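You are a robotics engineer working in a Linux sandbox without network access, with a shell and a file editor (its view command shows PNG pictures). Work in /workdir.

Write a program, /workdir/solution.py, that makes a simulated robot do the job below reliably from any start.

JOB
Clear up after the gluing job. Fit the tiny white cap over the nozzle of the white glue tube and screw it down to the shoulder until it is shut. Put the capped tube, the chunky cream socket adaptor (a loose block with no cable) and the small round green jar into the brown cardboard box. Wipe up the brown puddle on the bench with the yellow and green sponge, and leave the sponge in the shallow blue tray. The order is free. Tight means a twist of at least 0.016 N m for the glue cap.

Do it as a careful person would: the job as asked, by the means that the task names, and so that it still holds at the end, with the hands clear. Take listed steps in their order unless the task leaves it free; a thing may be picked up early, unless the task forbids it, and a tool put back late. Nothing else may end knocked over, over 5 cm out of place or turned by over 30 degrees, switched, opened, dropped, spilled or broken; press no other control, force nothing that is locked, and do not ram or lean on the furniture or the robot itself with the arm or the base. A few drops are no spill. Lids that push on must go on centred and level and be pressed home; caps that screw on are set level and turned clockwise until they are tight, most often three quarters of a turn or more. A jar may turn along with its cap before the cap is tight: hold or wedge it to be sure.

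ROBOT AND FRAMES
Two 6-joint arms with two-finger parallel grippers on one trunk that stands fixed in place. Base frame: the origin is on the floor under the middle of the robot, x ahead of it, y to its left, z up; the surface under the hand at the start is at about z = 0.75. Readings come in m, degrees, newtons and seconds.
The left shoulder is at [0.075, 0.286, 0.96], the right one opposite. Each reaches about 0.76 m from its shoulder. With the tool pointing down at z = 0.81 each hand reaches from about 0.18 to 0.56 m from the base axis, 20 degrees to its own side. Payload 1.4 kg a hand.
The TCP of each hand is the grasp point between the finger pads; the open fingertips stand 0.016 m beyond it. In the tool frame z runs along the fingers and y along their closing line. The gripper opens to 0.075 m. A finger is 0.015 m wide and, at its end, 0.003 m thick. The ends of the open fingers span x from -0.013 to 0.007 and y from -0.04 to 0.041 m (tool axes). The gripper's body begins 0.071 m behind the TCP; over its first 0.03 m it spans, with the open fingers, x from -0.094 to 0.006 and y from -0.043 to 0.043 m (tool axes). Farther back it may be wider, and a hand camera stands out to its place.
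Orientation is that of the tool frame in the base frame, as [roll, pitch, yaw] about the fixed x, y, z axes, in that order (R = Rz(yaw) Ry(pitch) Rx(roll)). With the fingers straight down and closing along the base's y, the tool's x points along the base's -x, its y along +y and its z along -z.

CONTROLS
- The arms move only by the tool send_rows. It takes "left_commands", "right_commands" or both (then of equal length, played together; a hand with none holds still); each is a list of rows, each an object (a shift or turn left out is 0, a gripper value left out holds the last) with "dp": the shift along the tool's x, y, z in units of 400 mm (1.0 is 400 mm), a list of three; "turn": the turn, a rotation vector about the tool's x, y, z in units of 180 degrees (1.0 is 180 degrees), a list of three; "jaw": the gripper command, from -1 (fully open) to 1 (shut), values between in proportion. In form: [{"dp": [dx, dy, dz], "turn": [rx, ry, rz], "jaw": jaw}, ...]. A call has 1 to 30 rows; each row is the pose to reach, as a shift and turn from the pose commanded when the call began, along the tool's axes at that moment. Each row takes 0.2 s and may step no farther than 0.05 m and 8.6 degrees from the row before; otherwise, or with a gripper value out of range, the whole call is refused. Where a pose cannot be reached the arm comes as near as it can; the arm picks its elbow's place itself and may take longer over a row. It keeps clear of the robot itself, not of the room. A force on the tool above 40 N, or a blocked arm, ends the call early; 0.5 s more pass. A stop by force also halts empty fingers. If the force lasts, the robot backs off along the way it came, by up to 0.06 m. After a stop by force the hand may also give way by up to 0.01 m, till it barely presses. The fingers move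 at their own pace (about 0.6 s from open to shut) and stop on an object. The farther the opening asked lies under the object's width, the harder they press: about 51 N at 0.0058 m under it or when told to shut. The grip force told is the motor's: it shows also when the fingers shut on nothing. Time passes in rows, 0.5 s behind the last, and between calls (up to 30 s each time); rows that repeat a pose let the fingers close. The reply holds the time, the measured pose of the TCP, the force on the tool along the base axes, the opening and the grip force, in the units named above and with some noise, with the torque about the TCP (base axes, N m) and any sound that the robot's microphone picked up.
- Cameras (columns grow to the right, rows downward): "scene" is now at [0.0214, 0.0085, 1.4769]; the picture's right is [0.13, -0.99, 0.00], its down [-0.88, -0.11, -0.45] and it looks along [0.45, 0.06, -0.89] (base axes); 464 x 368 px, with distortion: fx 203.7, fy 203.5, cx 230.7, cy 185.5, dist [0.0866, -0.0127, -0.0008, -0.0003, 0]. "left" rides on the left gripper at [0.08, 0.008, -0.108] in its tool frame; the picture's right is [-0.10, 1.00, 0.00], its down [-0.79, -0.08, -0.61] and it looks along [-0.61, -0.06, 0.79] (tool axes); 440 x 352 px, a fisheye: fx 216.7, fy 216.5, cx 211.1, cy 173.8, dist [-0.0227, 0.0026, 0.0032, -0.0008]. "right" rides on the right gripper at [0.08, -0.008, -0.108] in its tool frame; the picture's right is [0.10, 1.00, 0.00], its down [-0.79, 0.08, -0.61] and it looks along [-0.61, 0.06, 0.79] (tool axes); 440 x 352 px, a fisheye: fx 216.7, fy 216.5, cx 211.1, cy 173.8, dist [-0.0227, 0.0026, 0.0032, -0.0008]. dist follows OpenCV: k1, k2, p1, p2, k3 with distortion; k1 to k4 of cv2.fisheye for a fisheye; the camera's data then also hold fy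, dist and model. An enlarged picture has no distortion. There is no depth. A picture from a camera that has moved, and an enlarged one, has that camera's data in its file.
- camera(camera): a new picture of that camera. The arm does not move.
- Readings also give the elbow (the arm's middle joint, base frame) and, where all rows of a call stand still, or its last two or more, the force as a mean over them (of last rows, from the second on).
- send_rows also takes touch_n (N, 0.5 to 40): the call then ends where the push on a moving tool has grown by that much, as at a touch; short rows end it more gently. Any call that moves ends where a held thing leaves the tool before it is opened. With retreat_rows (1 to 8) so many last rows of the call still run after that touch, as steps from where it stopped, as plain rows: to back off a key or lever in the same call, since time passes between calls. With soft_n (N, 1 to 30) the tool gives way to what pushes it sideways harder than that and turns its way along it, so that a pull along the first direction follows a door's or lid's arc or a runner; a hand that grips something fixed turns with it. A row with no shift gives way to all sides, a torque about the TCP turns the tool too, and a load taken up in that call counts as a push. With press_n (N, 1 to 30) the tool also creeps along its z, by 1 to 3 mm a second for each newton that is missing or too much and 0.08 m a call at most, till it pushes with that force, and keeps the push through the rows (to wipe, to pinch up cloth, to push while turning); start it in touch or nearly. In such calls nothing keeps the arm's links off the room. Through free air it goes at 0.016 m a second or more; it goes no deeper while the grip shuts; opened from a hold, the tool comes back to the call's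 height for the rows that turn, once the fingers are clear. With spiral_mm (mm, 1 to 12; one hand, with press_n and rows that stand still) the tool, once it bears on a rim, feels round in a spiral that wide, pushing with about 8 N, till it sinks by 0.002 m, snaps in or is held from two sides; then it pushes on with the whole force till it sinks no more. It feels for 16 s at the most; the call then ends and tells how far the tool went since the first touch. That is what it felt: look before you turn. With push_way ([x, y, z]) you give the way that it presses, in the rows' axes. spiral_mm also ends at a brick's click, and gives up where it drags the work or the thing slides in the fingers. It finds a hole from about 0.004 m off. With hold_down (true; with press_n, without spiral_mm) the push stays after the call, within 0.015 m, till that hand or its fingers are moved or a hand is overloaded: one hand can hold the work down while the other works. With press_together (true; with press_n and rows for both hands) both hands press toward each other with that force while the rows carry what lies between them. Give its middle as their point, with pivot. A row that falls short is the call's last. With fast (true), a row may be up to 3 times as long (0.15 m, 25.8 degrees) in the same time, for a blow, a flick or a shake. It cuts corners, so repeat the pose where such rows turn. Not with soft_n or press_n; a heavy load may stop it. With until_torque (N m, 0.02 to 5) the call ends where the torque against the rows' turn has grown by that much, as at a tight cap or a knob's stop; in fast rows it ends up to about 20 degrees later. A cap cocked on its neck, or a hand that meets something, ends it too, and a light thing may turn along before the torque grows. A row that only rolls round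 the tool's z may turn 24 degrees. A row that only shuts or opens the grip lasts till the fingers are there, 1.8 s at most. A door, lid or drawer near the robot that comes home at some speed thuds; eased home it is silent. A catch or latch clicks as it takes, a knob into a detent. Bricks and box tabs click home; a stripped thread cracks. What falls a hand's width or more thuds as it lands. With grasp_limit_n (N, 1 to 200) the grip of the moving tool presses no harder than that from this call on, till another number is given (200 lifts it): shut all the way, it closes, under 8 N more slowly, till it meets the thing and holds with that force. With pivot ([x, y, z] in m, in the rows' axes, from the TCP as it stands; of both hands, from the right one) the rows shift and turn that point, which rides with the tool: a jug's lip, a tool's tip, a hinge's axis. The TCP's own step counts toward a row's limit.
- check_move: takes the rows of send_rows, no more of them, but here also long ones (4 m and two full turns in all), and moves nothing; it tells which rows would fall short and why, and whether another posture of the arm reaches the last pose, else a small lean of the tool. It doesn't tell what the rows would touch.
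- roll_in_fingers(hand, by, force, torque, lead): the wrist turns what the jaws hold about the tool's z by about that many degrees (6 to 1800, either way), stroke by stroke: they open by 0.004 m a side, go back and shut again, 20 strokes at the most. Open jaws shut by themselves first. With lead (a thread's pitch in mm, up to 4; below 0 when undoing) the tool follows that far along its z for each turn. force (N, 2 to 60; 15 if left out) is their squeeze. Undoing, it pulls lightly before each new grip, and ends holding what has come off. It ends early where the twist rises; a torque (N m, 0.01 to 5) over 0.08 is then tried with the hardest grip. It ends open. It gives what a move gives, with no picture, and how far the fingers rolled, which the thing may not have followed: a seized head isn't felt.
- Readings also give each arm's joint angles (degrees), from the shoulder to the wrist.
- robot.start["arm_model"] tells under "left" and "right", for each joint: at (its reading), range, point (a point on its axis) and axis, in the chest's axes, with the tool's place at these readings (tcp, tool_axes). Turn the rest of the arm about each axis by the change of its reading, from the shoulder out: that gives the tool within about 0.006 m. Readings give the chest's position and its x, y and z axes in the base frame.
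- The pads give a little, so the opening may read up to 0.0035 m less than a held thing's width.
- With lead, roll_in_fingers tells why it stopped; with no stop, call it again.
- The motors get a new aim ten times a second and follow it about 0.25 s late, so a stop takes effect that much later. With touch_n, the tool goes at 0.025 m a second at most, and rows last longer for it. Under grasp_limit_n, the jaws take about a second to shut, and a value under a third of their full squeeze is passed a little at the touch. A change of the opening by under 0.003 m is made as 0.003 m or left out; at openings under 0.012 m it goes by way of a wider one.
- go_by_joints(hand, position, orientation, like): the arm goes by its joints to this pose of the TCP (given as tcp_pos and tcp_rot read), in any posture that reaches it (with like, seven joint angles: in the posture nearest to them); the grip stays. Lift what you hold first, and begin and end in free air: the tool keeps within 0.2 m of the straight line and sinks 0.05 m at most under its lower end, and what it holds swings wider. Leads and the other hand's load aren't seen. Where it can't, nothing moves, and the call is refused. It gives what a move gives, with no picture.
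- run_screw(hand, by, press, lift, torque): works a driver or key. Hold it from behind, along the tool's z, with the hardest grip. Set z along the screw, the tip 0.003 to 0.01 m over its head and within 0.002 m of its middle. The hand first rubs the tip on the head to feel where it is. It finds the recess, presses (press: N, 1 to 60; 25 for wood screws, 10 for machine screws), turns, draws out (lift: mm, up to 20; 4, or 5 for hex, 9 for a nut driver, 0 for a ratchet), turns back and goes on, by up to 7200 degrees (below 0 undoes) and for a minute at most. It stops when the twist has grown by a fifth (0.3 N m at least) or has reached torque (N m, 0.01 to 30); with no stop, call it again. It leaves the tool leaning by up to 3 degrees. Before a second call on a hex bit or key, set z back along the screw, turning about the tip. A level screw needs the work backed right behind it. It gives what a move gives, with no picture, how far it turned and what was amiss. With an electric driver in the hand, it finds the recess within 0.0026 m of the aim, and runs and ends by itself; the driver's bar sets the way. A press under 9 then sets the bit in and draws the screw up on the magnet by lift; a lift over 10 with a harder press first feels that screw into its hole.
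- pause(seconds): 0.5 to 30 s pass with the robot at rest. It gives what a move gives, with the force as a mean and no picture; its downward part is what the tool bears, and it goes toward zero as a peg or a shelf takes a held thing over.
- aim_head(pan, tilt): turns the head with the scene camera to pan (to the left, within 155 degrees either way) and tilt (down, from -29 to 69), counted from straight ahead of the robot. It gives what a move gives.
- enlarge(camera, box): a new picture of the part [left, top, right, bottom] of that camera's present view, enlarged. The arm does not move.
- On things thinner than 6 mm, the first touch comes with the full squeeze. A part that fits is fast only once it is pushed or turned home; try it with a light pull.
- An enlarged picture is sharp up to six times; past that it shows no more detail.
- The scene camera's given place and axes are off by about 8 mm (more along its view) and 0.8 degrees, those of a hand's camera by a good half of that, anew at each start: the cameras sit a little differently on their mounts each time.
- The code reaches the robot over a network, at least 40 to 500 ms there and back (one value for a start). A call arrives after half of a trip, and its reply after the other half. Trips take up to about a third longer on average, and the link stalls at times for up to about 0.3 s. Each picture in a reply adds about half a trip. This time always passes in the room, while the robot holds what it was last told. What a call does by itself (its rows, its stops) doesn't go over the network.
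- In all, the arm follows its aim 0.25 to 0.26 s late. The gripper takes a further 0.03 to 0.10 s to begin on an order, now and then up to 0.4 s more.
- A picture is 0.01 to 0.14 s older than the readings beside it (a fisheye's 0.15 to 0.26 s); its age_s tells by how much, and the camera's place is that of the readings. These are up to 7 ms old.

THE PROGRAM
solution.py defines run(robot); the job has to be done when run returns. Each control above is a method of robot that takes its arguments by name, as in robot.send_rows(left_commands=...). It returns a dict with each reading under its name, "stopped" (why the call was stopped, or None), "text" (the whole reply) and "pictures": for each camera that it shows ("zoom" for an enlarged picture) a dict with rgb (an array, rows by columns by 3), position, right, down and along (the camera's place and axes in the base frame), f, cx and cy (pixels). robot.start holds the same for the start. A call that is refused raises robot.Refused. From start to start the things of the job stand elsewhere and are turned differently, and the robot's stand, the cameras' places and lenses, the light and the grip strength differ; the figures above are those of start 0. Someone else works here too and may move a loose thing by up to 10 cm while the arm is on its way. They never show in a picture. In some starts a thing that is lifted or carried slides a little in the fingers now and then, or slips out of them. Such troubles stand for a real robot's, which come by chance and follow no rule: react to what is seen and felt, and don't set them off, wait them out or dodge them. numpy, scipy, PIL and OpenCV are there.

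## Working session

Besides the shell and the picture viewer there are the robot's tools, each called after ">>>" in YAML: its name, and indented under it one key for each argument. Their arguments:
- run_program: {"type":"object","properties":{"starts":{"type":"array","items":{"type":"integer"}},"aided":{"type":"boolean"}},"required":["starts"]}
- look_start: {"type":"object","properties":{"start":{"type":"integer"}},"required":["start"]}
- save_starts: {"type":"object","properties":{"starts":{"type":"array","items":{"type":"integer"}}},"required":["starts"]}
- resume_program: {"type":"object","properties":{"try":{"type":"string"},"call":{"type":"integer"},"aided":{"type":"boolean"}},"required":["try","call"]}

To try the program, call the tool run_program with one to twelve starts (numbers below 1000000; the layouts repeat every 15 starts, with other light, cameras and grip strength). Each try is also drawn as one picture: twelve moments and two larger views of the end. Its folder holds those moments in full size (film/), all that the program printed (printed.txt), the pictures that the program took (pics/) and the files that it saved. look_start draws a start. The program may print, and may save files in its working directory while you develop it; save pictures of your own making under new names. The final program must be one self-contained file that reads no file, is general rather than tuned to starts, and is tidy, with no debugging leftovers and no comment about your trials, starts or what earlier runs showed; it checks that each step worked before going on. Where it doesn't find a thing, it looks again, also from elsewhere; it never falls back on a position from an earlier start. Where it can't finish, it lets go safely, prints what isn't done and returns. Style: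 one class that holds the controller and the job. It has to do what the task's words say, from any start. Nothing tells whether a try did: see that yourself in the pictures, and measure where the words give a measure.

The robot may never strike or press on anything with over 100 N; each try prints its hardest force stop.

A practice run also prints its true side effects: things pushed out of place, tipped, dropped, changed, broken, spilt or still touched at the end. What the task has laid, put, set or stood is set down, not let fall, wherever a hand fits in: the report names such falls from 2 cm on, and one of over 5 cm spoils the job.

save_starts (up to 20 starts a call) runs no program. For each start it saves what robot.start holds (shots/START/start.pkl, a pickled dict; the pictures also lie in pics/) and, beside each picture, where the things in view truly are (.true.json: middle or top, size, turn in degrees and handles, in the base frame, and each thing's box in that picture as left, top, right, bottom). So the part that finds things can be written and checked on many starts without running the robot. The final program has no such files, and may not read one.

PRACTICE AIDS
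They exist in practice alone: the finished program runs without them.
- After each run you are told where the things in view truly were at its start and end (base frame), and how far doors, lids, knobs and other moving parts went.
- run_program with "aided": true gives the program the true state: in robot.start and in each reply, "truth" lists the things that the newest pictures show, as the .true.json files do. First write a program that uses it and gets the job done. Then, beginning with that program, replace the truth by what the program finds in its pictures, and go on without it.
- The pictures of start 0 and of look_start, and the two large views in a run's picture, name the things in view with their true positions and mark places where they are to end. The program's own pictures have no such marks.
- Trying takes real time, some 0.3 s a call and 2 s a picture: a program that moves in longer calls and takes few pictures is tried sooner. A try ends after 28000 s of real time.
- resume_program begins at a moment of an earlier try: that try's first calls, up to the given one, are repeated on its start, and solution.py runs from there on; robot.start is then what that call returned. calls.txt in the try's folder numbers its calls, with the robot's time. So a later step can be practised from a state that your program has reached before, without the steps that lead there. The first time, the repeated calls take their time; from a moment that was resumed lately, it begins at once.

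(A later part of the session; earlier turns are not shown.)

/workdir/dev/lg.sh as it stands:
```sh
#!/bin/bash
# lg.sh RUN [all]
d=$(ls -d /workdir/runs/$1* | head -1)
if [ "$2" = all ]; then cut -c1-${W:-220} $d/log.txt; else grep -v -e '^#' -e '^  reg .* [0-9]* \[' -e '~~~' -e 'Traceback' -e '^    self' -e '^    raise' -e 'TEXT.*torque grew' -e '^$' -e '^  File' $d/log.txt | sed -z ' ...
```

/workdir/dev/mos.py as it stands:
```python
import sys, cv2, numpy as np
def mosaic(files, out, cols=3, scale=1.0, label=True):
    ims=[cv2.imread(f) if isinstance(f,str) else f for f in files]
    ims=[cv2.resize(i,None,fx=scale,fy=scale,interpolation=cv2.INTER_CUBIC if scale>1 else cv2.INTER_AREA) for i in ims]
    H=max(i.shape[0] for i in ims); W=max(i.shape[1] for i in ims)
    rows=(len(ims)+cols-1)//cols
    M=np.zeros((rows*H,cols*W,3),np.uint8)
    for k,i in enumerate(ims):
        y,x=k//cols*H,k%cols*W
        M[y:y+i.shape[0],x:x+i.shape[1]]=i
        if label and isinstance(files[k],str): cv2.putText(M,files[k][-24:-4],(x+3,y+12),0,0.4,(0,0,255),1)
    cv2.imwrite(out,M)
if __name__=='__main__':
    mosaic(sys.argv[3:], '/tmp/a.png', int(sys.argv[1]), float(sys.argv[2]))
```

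```bash
cd /workdir/dev; W=300 ./lg.sh 032_start0; echo; W=300 ./lg.sh 032_start1
```

```text
SURVEY #9 13s jar 517,64 56 q0.89 spo 398,-341 43 q0.94 tra 516,-294 90 q0.82 box 429,371 37 q0.75 tub 496,-69^ 270 q0.86 ada 496,-69 270 q0.00 cap 496,-174 0 q0.88 wet 6555 packed []
PICK right sponge cost 0.0 z [ 0. 0. -1.] x [-1. 0. 0.]
 fingers right [-1.8 3. 2.9] 0.9 ;sight sponge [-0.2 -0.8 0. ] -0.3 q0.95 ;sight sponge [0.1 0. 0. ] -0.0 q0.90
 truth sponge [0.402, -0.338, 0.789] yaw None tilt None None
 reg right False [ 1. -1.5 -0.2] change [0. 0. 0.] [0. 0. 0.] ;sight tray [ 3.3 -1.7 0. ] -0.6 q0.88
PUT right sponge [ 520. -296.6 752. ] 89 cost 0.0
checkpoint 39 SURVEY #45 11s jar 517,64 56 q0.89 spo 515,-293 90 q0.91 box 429,371 37 q0.75 tub 496,-68^ 270 q0.86 tra 515,-293 90 q0.86 ada 496,-68 270 q0.00 cap 496,-174 0 q0.88 wet 0 packed []
PICK right tube cost 0.7 z [-0.28 0. -0.96] x [ 0.96 -0. -0.28] ;sight tube [0. 0.4 0. ] -0.9 q0.39 ;sight tube [0.5 0.1 0. ] 0.5 q0.25
 truth tube [0.499, -0.06, 0.817] yaw 87.0 tilt 82 [0.797, 0.837]
PUT right tube [400. -20. 750.] 240 cost 0.4
checkpoint 61 SURVEY #67 10s jar 517,64 76 q0.89 spo 515,-294 90 q0.91 box 429,371 37 q0.75 tub 399,-21 240 q0.81 ada 497,-71 270 q0.57 tra 516,-293 90 q0.86 cap 496,-174 0 q0.89 wet 0 packed []
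PICK left tube cost 0.0 z [ 0. 0. -1.] x [-1. 0. 0.]
 fingers left [ 0.3 -3. -2.3] 0.89 ;sight tube [-0.1 0.2 0. ] 0.2 q0.78 ;sight tube [ 0.7 -0.4 0. ] 0.6 q0.81
 truth tube [0.404, -0.012, 0.778] yaw 53.0 tilt 82 [0.759, 0.798] |NOZZLE_B q0.66 1.7 2d |H NonePICK right cap cost 0.0 z [ 0. 0. -1.] x [-0.5 -0.87 0. ] ;sight cap [ 0.8 -0. 0. ] 0.0 q0.77 ;sight cap [0.1 0. 0. ] 0.0 q0.62
 truth cap [0.5, -0.17, 0.782] yaw 92.0 tilt 0 [0.772, 0.791] |NOZZLE_B q0.64 0.4 2d |SHOULDER q0.99 1.9 0d |NOZZLE_A q0.93 0.1 2d |CAP_HELD q0.77 1.5 2d
 STAGE 0 h 32.0 lat [0.2 0.3 0. ] tilt [ 1.5 -0.7 -0.1] cap [ 1.2 0.5 29.1] nozzle [-31. -0.9 1.2] [-0.99 -0. -0.14] link [-0.4 -1.6 -0.8] cap 386,-157,938 y92 t6 tube 382,-145,839 y125 t6 |NOZZLE_B q0.83 0.1 1d |NOZZLE_A q0.92 2.1 1d |CAP_HELD q0.87 0.0 1d |CAP_MOUT q0.97 1.4 0d
 STAGE 1 h 23.7 lat [-1.7 0. 0. ] tilt [-0. -1.1 -0.1] cap [ 1.2 0.5 29. ] nozzle [-31. -1.1 1.2] [-0.99 -0.02 -0.15] link [ 1.7 -1.8 -2.8] cap 384,-155,928 y92 t7 tube 382,-145,839 y125 t6 |NOZZLE_B q0.85 0.1 1d |NOZZLE_A q0.77 1.3 2d |CAP_HELD q0.79 0.3 1d |CAP_MOUT q0.93 0.9 1d
 STAGE 2 h 17.7 lat [ 1.3 -1.2 -0.1] tilt [ 0.4 -0.5 -0.1] cap [ 1. 0.3 29. ] nozzle [-31. -0.9 1.2] [-0.99 -0.01 -0.15] link [ 1.1 -0.2 -3.7] cap 387,-156,921 y92 t7 tube 383,-145,839 y125 t6 |TUBE_BEL q0.87 0.1 0d |SHOULDER q0.82 0.6 0d |CAP_MOUT q0.89 0.6 1d
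 STAGE 3 h 6.6 lat [-1.1 -0.2 -0. ] tilt [ 0.8 -0.8 -0.1] cap [ 1. 0.3 29. ] nozzle [-30.9 -1. 1.3] [-0.99 -0.01 -0.14] link [ 0.6 -0.1 -3. ] cap 384,-154,911 y92 t7 tube 383,-145,839 y125 t6 |TUBE_BEL q0.86 0.1 0d |SHOULDER q0.83 1.2 0d
 STAGE 4 h 3.9 lat [-0.7 0.9 0.1] tilt [ 0.5 -0.6 -0.1] cap [ 1. 0.3 29. ] nozzle [-31. -1. 1.3] [-0.99 -0.02 -0.14] link [ 1.4 -0.9 -3.2] cap 385,-152,908 y93 t7 tube 383,-145,840 y125 t6 |TUBE_BEL q0.81 0.0 0d |SHOULDER q0.74 0.2 0d
 STAGE 5 h 1.4 lat [-0.1 -0. -0. ] tilt [ 0.7 -1. -0.1] cap [ 1. 0.3 29. ] nozzle [-31. -1. 1.3] [-0.99 -0.02 -0.14] link [ 1.6 -0.9 -3.1] cap 385,-153,906 y93 t8 tube 383,-145,840 y125 t6
checkpoint 134
 STROKE False 50 w 6.2 30.6 0.07 link [ 1.6 -0.9 -3.1] nozzle [-31. -1. 1.3] cap 385,-153,903 y46 t7 tube 382,-145,840 y124 t6 |TUBE_BEL q0.82 0.1 1d |SHOULDER q0.89 0.5 0d |H 7.3#141 219s send r 1 at [ 382.9 -159.5 916.9] F [-5.3, -1.5, -0.6] w 0.0202 0.1 
 STROKE False 75 w 6.7 16.6 0.07 link [ 2. -1. -3.2] nozzle [-31.1 -1. 1.3] cap 386,-153,903 y-27 t7 tube 383,-145,841 y124 t7 |TUBE_BEL q0.84 0.5 0d |SHOULDER q0.88 0.4 0d |H 7.1#152 236s send r 1 at [ 383.6 -159.8 918.4] F [4.3, 2.2, 1.0] w 0.0197 0.1 |TUBE_BEL q0.86 0.0 0d |SHOULDER q0.84 0.8 0d 
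 STROKE False 75 w 6.2 21.7 0.07 link [ 2.7 -1.5 -3.4] nozzle [-30.7 -0.9 1.6] cap 385,-154,903 y-100 t7 tube 382,-146,841 y124 t7 |TUBE_BEL q0.85 0.2 0d |SHOULDER q0.81 0.2 0d |H 6.9#162 250s send r 1 at [ 383.3 -160.4 917.3] F [3.5, 2.4, -0.1] w 0.0203 0.1 |TUBE_BEL q0.84 0.0 0d |SHOULDER q0.79 1.
 STROKE False 75 w 6.1 44.2 0.07 link [ 3.5 -2.3 -3.7] nozzle [-30.7 -1. 1.8] cap 386,-155,903 y-172 t8 tube 382,-146,841 y124 t8 |TUBE_BEL q0.78 0.6 1d |SHOULDER q0.79 1.5 0d |H 6.0#173 266s send r 1 at [ 383.1 -160.3 917.3] F [4.8, 1.7, 1.7] w 0.0202 0.1 |TUBE_BEL q0.77 0.1 0d |SHOULDER q0.76 0.6 
 STROKE False 75 w 6.7 30.3 0.035 link [ 2.2 -2.1 -3.5] nozzle [-30.6 -0.3 1.9] cap 386,-155,902 y117 t8 tube 382,-146,841 y124 t8 |TUBE_BEL q0.80 0.1 0d |SHOULDER q0.75 0.6 0d |H 5.6#184 281s send r 1 at [ 382.3 -160.7 917. ] F [5.7, 0.7, 0.0] w 0.0198 0.0 |TUBE_BEL q0.79 0.0 0d |SHOULDER q0.79 0.4
 STROKE True 28 w 6.7 31.6 0.035 link [ 2. -1.6 -2.9] nozzle [-30.5 -0.3 1.9] cap 385,-154,902 y96 t7 tube 381,-146,841 y124 t7 |TUBE_BEL q0.78 0.4 0d |SHOULDER q0.79 0.5 0d |H 5.6#196 295s send r 1 at [ 382.7 -161.3 916.1] F [0.9, 0.5, 1.4] w 0.0198 0.1 
 STROKE True 4 w 6.2 44.5 0.035 link [ 2.4 -1.4 -2.6] nozzle [-30.8 -0.4 1.7] cap 384,-154,900 y99 t7 tube 380,-145,839 y124 t8 |TUBE_BEL q0.84 0.1 0d |SHOULDER q0.78 0.6 0d |H 6.0#208 307s send r 1 at [ 380.5 -160.6 915.7] F [4.1, 0.5, 0.2] w 0.0202 0.0 |TUBE_BEL q0.80 0.1 0d |SHOULDER q0.80 0.6 0d
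 STROKE True 33 w 6.2 27.2 0.035 link [ 2.2 -1.5 -2.5] nozzle [-30.8 -0.4 1.6] cap 383,-154,898 y96 t8 tube 379,-145,837 y124 t8 |TUBE_BEL q0.84 0.1 0d |SHOULDER q0.79 0.4 0d |H 5.9#224 324s send r 1 at [ 380.5 -161.3 913.8] F [3.2, 1.7, 0.2] w 0.0203 0.1 |TUBE_BEL q0.77 0.7 0d |SHOULDER q0.81 0.6 0
 reg left False [-2.2 -3.2 -4.1] change [0. 0. 0.] [0. 0. 0.] ;sight box [-3.2 7.8 0. ] -0.1 q0.79
PUT left tube [385.9 359. 753. ] 307 cost -0.5
checkpoint 246 SURVEY #252 9s jar 517,64 -3 q0.89 spo 515,-293 90 q0.91 box 429,371 37 q0.76 tub 388,352 305 q0.00 ada 497,-71 270 q0.57 tra 516,-293 90 q0.86 wet 0 packed ['tube']
PICK left adaptor cost 1.4 z [ 0.53 0. -0.85] x [-0.85 0. -0.53] ;sight adaptor [-0.8 -0.9 0. ] -0.3 q0.48 ;sight adaptor [ 0.1 -0.9 0. ] 0.4 q0.35
 truth adaptor [0.495, -0.06, 0.784] yaw 90.0 tilt 2 [0.764, 0.804]
 TEXT ['stopped in row 5 (left hand): the held thing left the tool; the commanded pose is now the measured one']
SETBACK and, *[(way[0], rots[0])] * 2, *zip(way, rots), step=0.04)
 return self.play(hand, self.spaced(self.command[hand], rows, 0.048), **options)
RuntimeError: the left hand stopped: stopped in row 5 (left hand): the held thing left the tool; the commanded pose is now the measured one
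checkpoint 273 SURVEY #276 7s jar 517,64 -13 q0.89 spo 515,-293 90 q0.91 box 429,371 37 q0.76 tub 388,352 305 q0.00 ada 487,-87 286 q0.58 tra 516,-293 90 q0.87 wet 0 packed ['tube']
PICK left adaptor cost 1.1 z [ 0.41 0. -0.91] x [-0.91 0. -0.41] ;sight adaptor [-0.7 -0.8 0. ] -0.2 q0.48 ;sight adaptor [ 0.4 -0.5 0. ] 0.4 q0.37
 truth adaptor [0.487, -0.079, 0.795] yaw 106.0 tilt 1 [0.775, 0.814]
 reg left False [-2.4 -5.6 -6.7] change [0. 0. 0.] [0. 0. 0.] ;sight box [-9.6 17.9 0. ] -0.0 q0.62
 reg left False [-2.3 -6.6 -6.6] change [0. 0. 0.] [0. 0. 0.] ;sight box [ 0.8 -2.1 0. ] -0.7 q0.62
PUT left adaptor [436.1 428.3 753. ] 306 cost -0.5
checkpoint 297 SURVEY #303 8s jar 517,64 66 q0.88 spo 515,-293 90 q0.91 box 429,371 37 q0.75 tub 388,352 306 q0.00 ada 439,421 306 q0.00 tra 515,-293 90 q0.86 wet 0 packed ['tube', 'adaptor']
PICK left jar cost 0.8 z [-0.05 -0.27 -0.96] x [ 0.17 0.95 -0.28] ;sight jar [ 0.3 -0.1 0. ] 0.0 q0.87 ;sight jar [ 0. -0.1 0. ] 0.0 q0.78
 truth jar [0.518, 0.069, 0.783] yaw 90.0 tilt 1 [0.77, 0.795]
 reg left False [-1. -3.2 -3.6] change [0. 0. 0.] [0. 0. 0.] ;sight box [0.5 8.4 0. ] -0.0 q0.82
PUT left jar [488. 363.5 753. ] 217 cost 0.2
checkpoint 321 SURVEY #327 9s jar 493,364 30 q0.00 spo 515,-293 90 q0.91 box 429,371 37 q0.75 tub 388,352 305 q0.00 ada 439,421 306 q0.00 tra 515,-293 90 q0.86 wet 0 packed ['tube', 'adaptor', 'jar']

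SURVEY #9 14s jar 535,20 12 q0.88 spo 363,-317 27 q0.94 tra 432,-443 149 q0.82 box 444,292 19 q0.81 tub 513,-114^ 270 q0.82 ada 513,-114 270 q0.00 cap 514,-220 0 q0.87 wet 6608 packed []
PICK right sponge cost 0.0 z [ 0. 0. -1.] x [-1. 0. 0.]
 fingers right [ 2.7 -0.6 3. ] 0.9 ;sight sponge [ 0.1 -0.4 0. ] 0.0 q0.94 ;sight sponge [-0.1 -0. 0. ] -0.2 q0.93
 truth sponge [0.353, -0.318, 0.79] yaw None tilt None None ;sight tray [0.6 0.4 0. ] -0.2 q0.83
PUT right sponge [ 432.7 -443.5 752. ] 329 cost 0.0
checkpoint 39 SURVEY #45 13s jar 535,20 2 q0.87 spo 429,-444 148 q0.88 box 444,292 19 q0.81 tub 513,-114^ 270 q0.82 tra 431,-442 149 q0.81 ada 513,-114 270 q0.00 cap 514,-220 0 q0.87 wet 0 packed []
PICK right tube cost 0.5 z [ 0. 0. -1.] x [-1. 0. 0.] ;sight tube [ 0.6 -0.1 0. ] -0.0 q0.82 ;sight tube [ 0.3 -0.1 0. ] 0.1 q0.79
SETBACK ^^^^^^^^^^
 log('PICK', hand, hold.name, 'cost %.1f' % hold.cost, 'z', hold.rot[:, 2].round(2), 'x', hold.rot[:, 0].round(2)); super().pick(hand, hold); self.tr(hold.name)
RuntimeError: the tube is not held well
 TEXT ['stopped in row 3 (right hand): the held thing left the tool; the commanded pose is now the measured one']
checkpoint 62 SURVEY #65 9s jar 536,20 2 q0.87 spo 429,-444 148 q0.88 box 444,292 19 q0.81 tub 510,-114^ 269 q0.84 tra 431,-442 148 q0.77 ada 510,-114 269 q0.00 cap 514,-220 0 q0.87 wet 0 packed []
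PICK right tube cost 0.5 z [ 0. 0. -1.] x [ 1. -0. 0.] ;sight tube [0.1 1.3 0. ] -0.2 q0.50 ;sight tube [0.9 0.2 0. ] 0.4 q0.43
 truth tube [0.496, -0.11, 0.816] yaw 84.0 tilt 82 [0.796, 0.836]
PUT right tube [420. -40. 750.] 210 cost 0.5
checkpoint 81 SURVEY #87 10s jar 535,20 52 q0.87 spo 429,-444 148 q0.89 box 444,292 19 q0.81 tub 420,-40 210 q0.72 ada 512,-117 270 q0.50 tra 431,-442 149 q0.80 cap 514,-220 0 q0.88 wet 0 packed []
PICK left tube cost 0.0 z [ 0. 0. -1.] x [-1. 0. 0.]
 fingers left [ 0.5 -2.5 5.2] 0.91 ;sight tube [-0.6 1.1 0. ] -1.6 q0.76 ;sight tube [ 0.7 -1.2 0. ] 1.2 q0.79
 truth tube [0.409, -0.036, 0.779] yaw 23.0 tilt 82 [0.759, 0.799] |NOZZLE_B q0.67 2.2 1d |H NonePICK right cap cost 0.0 z [ 0. 0. -1.] x [-1. 0. 0.] ;sight cap [0.3 0.3 0. ] 0.0 q0.86 ;sight cap [-0. 0. 0.] 0.0 q0.85
 truth cap [0.499, -0.218, 0.783] yaw 90.0 tilt 2 [0.773, 0.793] |NOZZLE_B q0.81 0.2 1d |SHOULDER q0.98 3.2 0d |NOZZLE_A q0.92 0.1 1d |CAP_HELD q0.76 0.4 2d
 STAGE 0 h 32.0 lat [2.1 5.5 0.4] tilt [ 3.1 0.2 -0.1] cap [-2.8 0.1 28.5] nozzle [-33.1 -0.9 2.4] [-0.99 -0.02 -0.15] link [-3. -1.3 0.2] cap 393,-158,942 y149 t3 tube 387,-153,841 y125 t5 |NOZZLE_B q0.87 0.0 0d |NOZZLE_A q0.87 0.6 1d |CAP_HELD q0.85 0.6 1d |CAP_MOUT q0.97 2.5 1d
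 STAGE 1 h 24.3 lat [-0.3 -1.5 -0.1] tilt [ 2.4 -0.1 -0.1] cap [-2.6 -0.4 28.6] nozzle [-33.1 -0.9 2.4] [-0.99 -0.02 -0.16] link [-2.5 0.4 -3.8] cap 390,-163,931 y149 t6 tube 387,-153,841 y125 t5 |NOZZLE_B q0.88 0.0 1d |NOZZLE_A q0.68 0.5 1d |CAP_HELD q0.85 0.2 0d |CAP_MOUT q0.94 0.2 2d
 STAGE 2 h 17.3 lat [-0.1 -0.3 -0. ] tilt [ 0.2 -0. -0. ] cap [-2.6 -0.2 28.6] nozzle [-33. -0.9 2.4] [-0.99 -0.02 -0.15] link [-2.6 0.3 -4.3] cap 390,-161,923 y149 t8 tube 387,-153,842 y125 t5 |TUBE_BEL q0.87 0.4 0d |SHOULDER q0.58 1.3 0d |CAP_MOUT q0.93 0.7 1d
 STAGE 3 h 9.6 lat [0.7 1.2 0.1] tilt [0. 0.5 0. ] cap [-2.6 -0.2 28.6] nozzle [-32.8 -0.8 2.7] [-0.99 -0.02 -0.14] link [-1.7 -0.9 -3.4] cap 391,-159,916 y149 t8 tube 387,-153,842 y125 t5 |TUBE_BEL q0.84 0.1 0d |SHOULDER q0.60 1.3 0d
 STAGE 4 h 2.3 lat [ 1.5 0.1 -0. ] tilt [0.2 0.7 0.1] cap [-2.6 -0.2 28.6] nozzle [-32.9 -0.8 2.7] [-0.99 -0.02 -0.14] link [-2.3 0. -2.8] cap 392,-160,910 y149 t8 tube 387,-153,842 y126 t5 |TUBE_BEL q0.84 0.0 0d |SHOULDER q0.61 0.4 0d
 STAGE 5 h -0.5 lat [ 0.3 -1.1 -0.1] tilt [0.8 0.8 0.1] cap [-2.6 -0.2 28.6] nozzle [-32.8 -0.7 2.7] [-0.99 -0.02 -0.14] link [-2.4 0.3 -2.5] cap 390,-161,908 y149 t8 tube 387,-152,842 y126 t5
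checkpoint 166
 STROKE False 50 w 7.6 20.9 0.07 link [-2.4 0.3 -2.5] nozzle [-32.8 -0.7 2.7] cap 392,-159,905 y100 t7 tube 387,-152,842 y125 t7 |TUBE_BEL q0.79 0.1 0d |SHOULDER q0.64 1.4 0d |H 7.3#173 286s send r 1 at [ 402.7 -163.1 918.4] F [-1.7, -0.7, -0.9] w 0.0206 0.1 
 STROKE False 75 w 6.1 42.1 0.07 link [-1.3 1. -2. ] nozzle [-32.8 -0.8 2.8] cap 392,-159,905 y25 t7 tube 387,-152,842 y125 t7 |TUBE_BEL q0.75 0.1 0d |SHOULDER q0.61 0.5 0d |H 6.6#181 301s send r 1 at [ 403.4 -162.2 921.1] F [-3.7, -1.8, -0.4] w 0.0202 0.0 |TUBE_BEL q0.77 0.4 1d |SHOULDER q0.66 0.5 
 STROKE False 75 w 6.7 43.2 0.07 link [-1.3 0.9 -1.8] nozzle [-32.6 -0.8 3.1] cap 392,-158,905 y-53 t7 tube 388,-152,843 y126 t6 |TUBE_BEL q0.79 0.4 0d |SHOULDER q0.73 0.4 0d |H 6.3#195 320s send r 1 at [ 402.6 -163.3 919.7] F [-0.9, -1.1, -1.1] w 0.0197 0.1 
 STROKE False 75 w 6.5 47.3 0.07 link [-1. 0.8 -1.7] nozzle [-32.9 -0.9 2.9] cap 393,-158,905 y-130 t7 tube 388,-151,844 y126 t7 |TUBE_BEL q0.70 0.4 0d |SHOULDER q0.70 1.1 0d |H 5.5#207 339s send r 1 at [ 405.1 -162.6 919.2] F [2.6, 2.1, 0.4] w 0.0195 0.0 
 STROKE False 75 w 6.9 46.9 0.035 link [ 0.1 0.7 -1.8] nozzle [-32.7 -0.8 3.1] cap 392,-158,906 y154 t6 tube 389,-152,845 y126 t6 |TUBE_BEL q0.76 0.4 0d |SHOULDER q0.61 0.7 0d |H 5.1#214 352s send r 1 at [ 402.8 -162.6 919.8] F [1.2, 0.4, -2.0] w 0.0199 0.1 
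 STROKE True 22 w 6.3 46.4 0.035 link [-0.1 1.2 -1.3] nozzle [-33. -0.8 2.9] cap 391,-158,905 y136 t5 tube 387,-152,843 y125 t6 |TUBE_BEL q0.83 0.2 0d |SHOULDER q0.75 0.5 0d |H 5.1#222 363s send r 1 at [ 403.8 -163.4 918.8] F [4.5, 0.0, 0.7] w 0.0204 0.1 |TUBE_BEL q0.82 0.0 0d |SHOULDER q0.56 1.0 0d
 STROKE True 4 w 6.5 41.9 0.035 link [-0.4 0.5 -1.6] nozzle [-33.1 -0.9 2.8] cap 390,-157,902 y140 t6 tube 386,-152,841 y125 t6 |TUBE_BEL q0.75 0.4 0d |SHOULDER q0.84 0.6 0d |H 5.0#238 380s send r 1 at [ 401.3 -162.7 917.4] F [1.9, 0.2, 1.4] w 0.0206 0.1 
 STROKE True 23 w 6.3 40.5 0.035 link [-0.3 0.9 -1.2] nozzle [-33.3 -0.9 2.5] cap 389,-157,902 y136 t5 tube 385,-152,841 y125 t5 |TUBE_BEL q0.82 0.0 1d |SHOULDER q0.63 1.0 0d |H 5.2#245 390s send r 1 at [ 400. -162.6 917.3] F [2.8, -0.2, -0.6] w 0.0202 0.0 |TUBE_BEL q0.79 0.3 0d |SHOULDER q0.75 0.4 
 reg left False [9.4 3. 0. ] change [0. 0. 0.] [0. 0. 0.] ;sight box [-7.5 2.3 0. ] -0.1 q0.82
PUT left tube [476.8 316.5 753. ] 289 cost -0.5
checkpoint 262 SURVEY #268 9s jar 535,20 -14 q0.87 spo 429,-444 148 q0.90 box 443,292 19 q0.82 tub 483,314 287 q0.00 ada 512,-117 270 q0.50 tra 431,-442 149 q0.80 wet 0 packed ['tube']
PICK right adaptor cost 0.5 z [ 0. 0. -1.] x [ 1. -0. 0.] ;sight adaptor [-1.6 1.5 0. ] -0.8 q0.65 ;sight adaptor [0. 0. 0.] -0.0 q0.64
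 truth adaptor [0.495, -0.115, 0.787] yaw 89.0 tilt 1 [0.768, 0.806]
PUT right adaptor [420. -40. 750.] 210 cost 0.5
checkpoint 284 SURVEY #290 10s jar 536,20 -4 q0.88 spo 429,-444 148 q0.89 box 444,292 19 q0.82 tub 483,313 287 q0.00 ada 418,-40 210 q0.57 tra 431,-442 149 q0.81 wet 0 packed ['tube']
PICK left adaptor cost 0.2 z [ 0. 0. -1.] x [-1. 0. 0.] ;sight adaptor [-0.2 0.1 0. ] 0.0 q0.63 ;sight adaptor [ 0.1 -0.1 0. ] 0.2 q0.59
 truth adaptor [0.404, -0.037, 0.787] yaw 31.0 tilt 1 [0.767, 0.806]
 reg left False [9.6 3.5 0. ] change [0. 0. 0.] [0. 0. 0.] ;sight box [-8.4 3.9 0. ] -0.1 q0.76
PUT left adaptor [393.8 307.4 753. ] 289 cost -0.5
checkpoint 307 SURVEY #313 9s jar 535,20 -18 q0.87 spo 429,-444 148 q0.88 box 444,292 19 q0.81 tub 483,314 287 q0.00 ada 400,306 289 q0.00 tra 431,-442 149 q0.81 wet 0 packed ['tube', 'adaptor']
PICK left jar cost 1.0 z [ 0.41 0. -0.91] x [-0.91 0. -0.41] ;sight jar [0.1 0.1 0. ] 0.0 q0.78 ;sight jar [ 0.3 -0.3 0. ] 0.0 q0.72
 truth jar [0.519, 0.02, 0.784] yaw 90.0 tilt 0 [0.772, 0.796]
 reg left False [11.6 3.6 -1. ] change [0. 0. 0.] [0. 0. 0.] ;sight box [-5.6 4.2 0. ] -0.3 q0.56
PUT left jar [410.9 236.7 753. ] 288 cost 0.1
checkpoint 334 SURVEY #340 10s jar 417,240 3 q0.73 spo 429,-444 148 q0.89 tub 483,314 287 q0.76 ada 400,306 289 q0.60 tra 431,-442 149 q0.80 wet 0 packed ['tube', 'adaptor', 'jar']
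```

```bash
cd /workdir/dev; W=260 ./lg.sh 032_start2 | head -60
```

```text
SURVEY #9 14s jar 508,80 17 q0.88 spo 405,-309 62 q0.93 tra 517,-278 91 q0.81 box 426,320 7 q0.80 tub 490,-53^ 271 q0.83 ada 490,-53 271 q0.00 cap 493,-159 0 q0.80 wet 6444 packed []
PICK right sponge cost 0.0 z [ 0. 0. -1.] x [-1. 0. 0.]
 fingers right [-0.1 -1. 0.3] 0.86 ;sight sponge [-0.1 -1.4 0. ] -0.4 q0.94 ;sight sponge [-0.1 -0.2 0. ] -0.2 q0.88
 truth sponge [0.408, -0.319, 0.79] yaw None tilt None None
 reg right False [-0.9 12.5 -1. ] change [0. 0. 0.] [0. 0. 0.] ;sight tray [ 4. -1.7 0. ] 0.2 q0.88
PUT right sponge [ 521.1 -280.6 752. ] 91 cost 0.0
checkpoint 39 SURVEY #45 13s jar 508,80 7 q0.87 spo 518,-277 91 q0.87 box 426,320 8 q0.79 tub 490,-53^ 272 q0.83 tra 517,-277 91 q0.82 ada 490,-53 272 q0.00 cap 493,-158 0 q0.79 wet 0 packed []
PICK right tube cost 0.7 z [-0.28 0. -0.96] x [ 0.96 -0. -0.28] ;sight tube [-0.6 0.2 0. ] -1.3 q0.37 ;sight tube [0.2 0.1 0. ] 0.1 q0.23
 truth tube [0.498, -0.059, 0.816] yaw 83.0 tilt 82 [0.795, 0.836]
PUT right tube [400. -20. 750.] 240 cost 0.4
checkpoint 62 SURVEY #68 11s jar 508,80 -7 q0.87 spo 518,-277 91 q0.88 box 426,320 7 q0.79 tub 398,-20 241 q0.80 ada 492,-56 271 q0.50 tra 518,-277 91 q0.82 cap 493,-158 0 q0.78 wet 0 packed []
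PICK left tube cost 0.0 z [ 0. 0. -1.] x [-1. 0. 0.]
 fingers left [ 3.6 -4.5 -9.6] 0.88 ;sight tube [-0.5 0.1 0. ] -0.6 q0.75 ;sight tube [ 0.8 -0.2 0. ] 0.7 q0.75
 truth tube [0.408, -0.023, 0.78] yaw 55.0 tilt 82 [0.76, 0.799] |NOZZLE_B q0.67 1.3 10d |H NonePICK right cap cost 0.0 z [ 0. 0. -1.] x [-0.5 -0.87 0. ] ;sight cap [-0.4 -0. 0. ] 0.0 q0.78 ;sight cap [1.8 0.9 0. ] 0.0 q0.67
 truth cap [0.501, -0.172, 0.782] yaw 96.0 tilt 3 [0.772, 0.792] |NOZZLE_B q0.65 0.6 1d |SHOULDER q0.92 3.6 0d |NOZZLE_A q0.80 0.4 8d |CAP_HELD q0.77 0.7 1d
 STAGE 0 h 33.6 lat [ 5.8 -4.4 -0.9] tilt [-3.5 -7.4 -0.9] cap [ 0.6 1.1 28.8] nozzle [-29.9 0.7 4.3] [-1. 0.03 0.03] link [ 3.2 0.5 -1.1] cap 406,-177,936 y94 t19 tube 392,-160,840 y124 t6 |NOZZLE_B q0.70 0.0 1d |NOZZLE_A q0.83 1.5 2d |CAP_HELD q0.68 1.1 1d |
 STAGE 1 h 22.5 lat [-0.3 -2. -0.2] tilt [-3.8 -0.3 0.1] cap [ 0.3 -0. 28.7] nozzle [-29.9 0.7 4.3] [-1. 0.03 0.01] link [ 4.6 0.4 -2. ] cap 397,-171,926 y95 t12 tube 392,-160,840 y124 t6 |NOZZLE_B q0.78 0.1 1d |NOZZLE_A q0.71 0.1 1d |CAP_HELD q0.80 0.3 1d |CA
 STAGE 2 h 17.7 lat [0.1 1. 0.1] tilt [ 0. -1.5 -0.2] cap [ 0.4 0.3 28.7] nozzle [-29.8 0.6 4.4] [-1. 0.02 0.02] link [ 4.6 0.1 -1.7] cap 397,-167,921 y94 t9 tube 392,-160,840 y124 t6 |TUBE_BEL q0.91 0.0 0d |SHOULDER q0.77 0.4 0d |CAP_MOUT q0.89 1.6 2d
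 STAGE 3 h 8.2 lat [-0.4 -0. 0. ] tilt [-0.5 0. 0. ] cap [ 0.4 0.3 28.7] nozzle [-29.8 0.6 4.4] [-1. 0.02 0.03] link [ 4.8 -0.3 -1.4] cap 396,-167,912 y94 t9 tube 392,-160,840 y124 t6 |TUBE_BEL q0.90 0.0 0d |SHOULDER q0.67 0.5 0d
 STAGE 4 h 3.2 lat [ 0.6 0.1 -0. ] tilt [-0.5 -0.1 0. ] cap [ 0.4 0.3 28.7] nozzle [-29.8 0.7 4.4] [-1. 0.03 0.03] link [ 4.4 -0.6 -1.5] cap 397,-166,907 y94 t9 tube 392,-160,840 y124 t6 |TUBE_BEL q0.76 0.7 1d |SHOULDER q0.68 0.7 0d
 STAGE 5 h 0.0 lat [-0.3 -0.9 -0.1] tilt [ 0. -1.4 -0.2] cap [ 0.4 0.3 28.7] nozzle [-29.7 -0.1 4.5] [-1. 0.01 0.02] link [ 4.7 -0.2 -1. ] cap 395,-167,902 y94 t10 tube 392,-159,839 y124 t6
checkpoint 139
 STROKE False 50 w 5.9 50.1 0.07 link [ 4.7 -0.2 -1. ] nozzle [-29.7 -0.1 4.5] cap 394,-167,903 y44 t9 tube 392,-160,839 y124 t6 |TUBE_BEL q0.81 0.1 0d |SHOULDER q0.80 0.9 0d |H 12.1#146 216s send r 1 at [ 390.7 -159.3 915. ] F [-0.4, 0.2, 1.6] w 0.0201 0.0 |T
 STROKE False 75 w 6.6 43.7 0.07 link [ 5.2 -1.1 -1.5] nozzle [-29.8 0.5 4.3] cap 394,-167,902 y-30 t6 tube 392,-160,839 y124 t6 |TUBE_BEL q0.89 0.1 0d |SHOULDER q0.78 1.3 0d |H 11.3#161 234s send r 1 at [ 391.2 -160. 915.1] F [1.5, -0.3, 1.9] w 0.0205 0.0 
 STROKE False 75 w 6.3 23.9 0.07 link [ 5.1 -0.2 -0.7] nozzle [-29.7 0.5 4.4] cap 395,-167,902 y-104 t6 tube 392,-160,839 y124 t6 |TUBE_BEL q0.88 0.6 0d |SHOULDER q0.84 0.6 0d |H 10.2#173 251s send r 1 at [ 390.8 -160.1 917. ] F [-1.9, -0.8, 1.3] w 0.0201 0.0 
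 STROKE False 75 w 5.9 24.1 0.07 link [ 5.7 -0. -0.5] nozzle [-29.7 -0.1 4.4] cap 395,-166,902 y-177 t6 tube 392,-160,840 y124 t5 |TUBE_BEL q0.91 0.2 1d |SHOULDER q0.82 0.3 0d |H 10.7#183 267s send r 1 at [ 389.5 -159.7 915.1] F [1.6, 1.1, 1.2] w 0.0201 0.1 |T
 STROKE False 75 w 5.9 45.1 0.035 link [ 5.4 -0.4 -0.6] nozzle [-29.7 -0.3 4.4] cap 395,-167,901 y110 t7 tube 392,-160,840 y124 t6 |TUBE_BEL q0.88 0.5 0d |SHOULDER q0.71 0.6 0d |H 10.1#198 285s send r 1 at [ 390. -161.2 914.6] F [-3.4, -0.5, -0.1] w 0.0201 0.0
 STROKE False 75 w 5.9 22.5 0.035 link [ 6.2 -1.2 -0.9] nozzle [-29.4 -0.3 4.7] cap 395,-168,901 y43 t7 tube 392,-161,840 y124 t7 |TUBE_BEL q0.83 0.1 0d |SHOULDER q0.78 0.9 0d |H 9.1#211 302s send r 1 at [ 391. -161.7 916.3] F [-0.2, -0.1, 2.1] w 0.0198 0.1 
 STROKE True 7 w 5.9 22.6 0.035 link [ 6.2 -0.5 -0.3] nozzle [-29.4 -0.4 4.7] cap 395,-167,899 y43 t6 tube 391,-160,838 y124 t7 |TUBE_BEL q0.88 0.5 0d |SHOULDER q0.78 0.4 0d |H 9.2#223 313s send r 1 at [ 391. -161.1 914.3] F [-4.8, -2.2, -0.7] w 0.0198 0.0 
 STROKE True 10 w 5.6 22.9 0.035 link [ 5.9 -0.6 -0.2] nozzle [-29.4 0.1 4.7] cap 394,-167,898 y43 t6 tube 391,-160,837 y124 t7 |TUBE_BEL q0.87 0.2 0d |SHOULDER q0.85 0.1 0d |H 9.3#230 321s send r 1 at [ 390.7 -160.9 912.1] F [-1.5, -1.1, 0.1] w 0.0205 0.1 
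 STROKE True 8 w 5.6 23.7 0.035 link [ 5.8 -0.6 -0.1] nozzle [-29.5 0.2 4.5] cap 393,-166,896 y43 t6 tube 390,-159,835 y124 t7 |TUBE_BEL q0.86 0.6 0d |SHOULDER q0.85 0.5 0d |H 9.3#242 333s send r 1 at [ 390. -161.2 911.3] F [4.4, 1.5, -0.3] w 0.0195 0.2 
 STROKE True 7 w 5.3 24.3 0.035 link [ 6. -0.3 0.2] nozzle [-29.6 -0.3 4.5] cap 392,-166,895 y42 t6 tube 389,-159,834 y123 t6 |TUBE_BEL q0.85 0.1 0d |SHOULDER q0.86 0.4 0d |H 9.9#254 344s send r 1 at [ 388.4 -162.6 911.1] F [4.5, 1.8, 0.6] w 0.0205 0.0 
 STROKE True 7 w 5.0 23.0 0.035 link [ 5.6 -0.4 0.1] nozzle [-29.6 -0.4 4.5] cap 391,-165,892 y42 t6 tube 388,-158,831 y123 t6 |TUBE_BEL q0.93 0.4 0d |SHOULDER q0.85 0.5 0d |H 9.9#266 356s send r 1 at [ 387.9 -161.6 909.5] F [4.7, 0.8, 0.6] w 0.0201 0.1 |TUBE_
 STROKE False 75 w 4.6 19.9 0.035 link [ 5.4 -0.2 0.3] nozzle [-29.8 -0.7 4.2] cap 391,-165,891 y42 t7 tube 387,-158,830 y123 t7 |TUBE_BEL q0.90 0.2 1d |SHOULDER q0.87 0.6 0d |H 9.1#278 373s send r 1 at [ 387. -161.2 908.1] F [1.6, 1.6, 2.0] w 0.0205 0.0 |TUBE
 STROKE True 8 w 5.3 35.9 0.035 link [ 6.7 -0.9 -0.2] nozzle [-29.7 -0.7 4.3] cap 391,-165,890 y42 t7 tube 387,-157,829 y123 t8 |TUBE_BEL q0.92 0.1 0d |SHOULDER q0.83 1.2 0d |H 9.4#298 390s send r 1 at [ 386.2 -162.3 905.2] F [3.7, 1.4, 0.9] w 0.0201 0.0 
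 STROKE True 8 w 5.0 35.2 0.035 link [ 5.8 -0.3 0.3] nozzle [-29.6 -0.7 4.4] cap 390,-165,888 y42 t7 tube 386,-157,827 y123 t8 |TUBE_BEL q0.90 0.1 0d |SHOULDER q0.84 0.4 0d |H 9.2#305 397s send r 1 at [ 385. -162.6 905. ] F [-4.0, -1.8, -2.1] w 0.0201 0.1 
 STROKE True 8 w 5.0 34.2 0.035 link [5.9 0.1 0.6] nozzle [-29.6 -0.8 4.4] cap 389,-164,887 y42 t7 tube 385,-157,826 y123 t7 |TUBE_BEL q0.90 0.3 0d |SHOULDER q0.83 0.3 0d |H 9.8#313 406s send r 1 at [ 384.1 -162.6 903.5] F [6.1, 2.1, 0.9] w 0.0198 0.0 |TUBE_BE
 STROKE True 8 w 5.0 35.1 0.035 link [ 6.1 -0.2 0.3] nozzle [-29.8 -1. 4.2] cap 388,-164,885 y42 t7 tube 384,-156,824 y123 t7 |TUBE_BEL q0.92 0.2 0d |SHOULDER q0.83 0.3 0d |H 9.9#334 423s send r 1 at [ 383.8 -161.8 901.5] F [-4.5, -1.3, 0.3] w 0.0198 0.0 
 step()
RuntimeError: the cap does not get tight
PUT left tube [380. 80. 750.] 240 cost 0.4
checkpoint 355 SURVEY #358 7s jar 508,80 7 q0.87 spo 518,-277 91 q0.87 box 426,320 8 q0.79 tub 378,81 239 q0.73 ada 492,-56 271 q0.50 tra 517,-277 91 q0.81 cap 443,-454 0 q0.64 wet 0 packed []
PICK left tube cost 0.0 z [ 0. 0. -1.] x [-1. 0. 0.] ;sight tube [-0.3 -0. 0. ] -0.1 q0.72 ;sight tube [ 1.2 -1. 0. ] 1.1 q0.79
 truth tube [0.391, 0.078, 0.781] yaw 56.0 tilt 82 [0.761, 0.801] |NOZZLE_B q0.73 0.2 8d |H 9.0#372 489s send r 18 at [ 389.7 -149.8 953.7] F [-8.0, -2.9, -2.5] w 0.0198 0.0 |TUBE_BEL q0.89 0.0 0d |SHOULDER q0.88 7.2 0d |SHOULDER q0.72 0.2 0d |H 9.0#377 492s s
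checkpoint 385
 STROKE False 50 w 5.0 20.5 0.07 link [6.4 1.1 3.7] nozzle [-30.3 -0.2 4.9] cap 397,-148,901 y45 t8 tube 393,-139,840 y127 t8 |TUBE_BEL q0.85 0.8 1d |SHOULDER q0.56 2.4 0d |H 7.4#392 510s send r 1 at [ 394.7 -142.6 914.8] F [-5.7, -1.3, -0.4] w 0.0201 0.0 |TUB
 STROKE True 7 w 5.9 22.4 0.07 link [ 8.9 -0.4 2.1] nozzle [-29.7 -0.3 5.4] cap 397,-148,898 y45 t10 tube 392,-138,837 y127 t10 |TUBE_BEL q0.85 0.5 0d |SHOULDER q0.62 0.2 0d |H 7.4#407 524s send r 1 at [ 394.8 -144.3 912.2] F [-5.6, -2.8, -0.6] w 0.0201 0.0 |T
 STROKE True 7 w 6.3 22.1 0.07 link [ 9.1 -0.4 1.9] nozzle [-29.4 -0. 5.8] cap 398,-149,895 y49 t11 tube 391,-138,835 y127 t12 |TUBE_BEL q0.81 0.5 0d |SHOULDER q0.84 0.6 0d |H 7.0#425 539s send r 1 at [ 395.5 -142. 906.8] F [0.2, -0.2, -0.1] w 0.0201 0.1 |TUBE
 STROKE True 7 w 7.3 43.0 0.07 link [ 8.5 -0.5 1.9] nozzle [-29.1 -0.1 6. ] cap 397,-148,894 y45 t12 tube 391,-137,833 y127 t12 |TUBE_BEL q0.86 0.2 0d |SHOULDER q0.77 0.1 0d |H 7.0#434 547s send r 1 at [ 396.3 -142. 903.7] F [4.2, 1.5, 1.3] w 0.0201 0.2 
 STROKE True 5 w 6.3 42.8 0.07 link [ 8.6 -0.5 1.9] nozzle [-29.2 -0.1 5.9] cap 397,-149,892 y45 t12 tube 390,-137,832 y126 t12 |TUBE_BEL q0.90 0.2 1d |SHOULDER q0.81 0.1 0d |H 6.8#446 558s send r 1 at [ 394.6 -143.6 904.8] F [-2.1, -1.1, -0.4] w 0.0205 0.1 
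 STROKE True 6 w 6.9 40.1 0.07 link [ 8.7 -0.5 1.9] nozzle [-29. -0.1 6. ] cap 394,-148,891 y45 t11 tube 388,-137,830 y126 t11 |TUBE_BEL q0.91 0.5 1d |SHOULDER q0.51 0.3 0d |H 7.0#458 569s send r 1 at [ 392.8 -142.9 903.3] F [8.5, 1.8, -1.0] w 0.0198 0.0 
 STROKE True 7 w 6.3 30.2 0.07 link [ 8.7 -0.3 2.1] nozzle [-29.4 -0.3 5.7] cap 394,-148,889 y45 t11 tube 387,-136,829 y126 t12 |TUBE_BEL q0.89 0.1 0d |SHOULDER q0.67 0.2 0d |H 7.1#467 578s send r 1 at [ 391. -143.3 901.5] F [0.6, 0.7, 1.6] w 0.0205 0.2 
 STROKE False 75 w 5.3 19.9 0.07 link [ 8.5 -0.2 2.1] nozzle [-29.5 -0.3 5.6] cap 395,-149,887 y44 t14 tube 387,-136,828 y126 t14 |TUBE_BEL q0.80 0.8 1d |SHOULDER q0.81 0.7 0d
 step()
 height = self.face_cap()
RuntimeError: the cap is not on the nozzle
PUT left tube [400. -20. 750.] 60 cost 0.4
checkpoint 489 SURVEY #492 7s jar 508,80 -3 q0.87 spo 518,-277 91 q0.87 box 426,320 7 q0.79 tub 400,-18 62 q0.63 ada 492,-56 271 q0.50 tra 518,-277 90 q0.82 cap 442,-454 0 q0.64 wet 0 packed []
PICK left tube cost 0.1 z [ 0. 0. -1.] x [-1. 0. 0.] ;sight tube [-0. 0.4 0. ] -2.3 q0.79 ;sight tube [ 0.3 -0.2 0. ] -0.2 q0.75
 truth tube [0.404, -0.031, 0.78] yaw -115.0 tilt 82 [0.76, 0.8] |NOZZLE_B q0.67 0.6 8d |H 8.1#505 652s send r 19 at [ 393. -171.9 947.4] F [1.2, 1.0, 0.2] w 0.0205 0.1 |TUBE_BEL q0.85 0.1 0d |SHOULDER q0.90 4.0 0d |SHOULDER q0.77 0.0 0d |H 8.0#510 656s send r
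```

```bash
cd /workdir/dev; ls ../runs/032_start2/m*.png | head -14; python3 mos.py 4 0.75 $(ls ../runs/032_start2/m*.png | head -10) $(ls ../runs/032_start1/m*.png | head -1) $(ls ../runs/032_start1/m*TUB.png | tail -1)
```

```text
../runs/032_start2/m086NOZ.png
../runs/032_start2/m102NOZ.png
../runs/032_start2/m103SHO.png
../runs/032_start2/m106NOZ.png
../runs/032_start2/m107NOZ.png
../runs/032_start2/m111NOZ.png
../runs/032_start2/m112NOZ.png
../runs/032_start2/m117TUB.png
../runs/032_start2/m118SHO.png
../runs/032_start2/m122TUB.png
../runs/032_start2/m123SHO.png
../runs/032_start2/m131TUB.png
../runs/032_start2/m132SHO.png
../runs/032_start2/m144TUB.png
```

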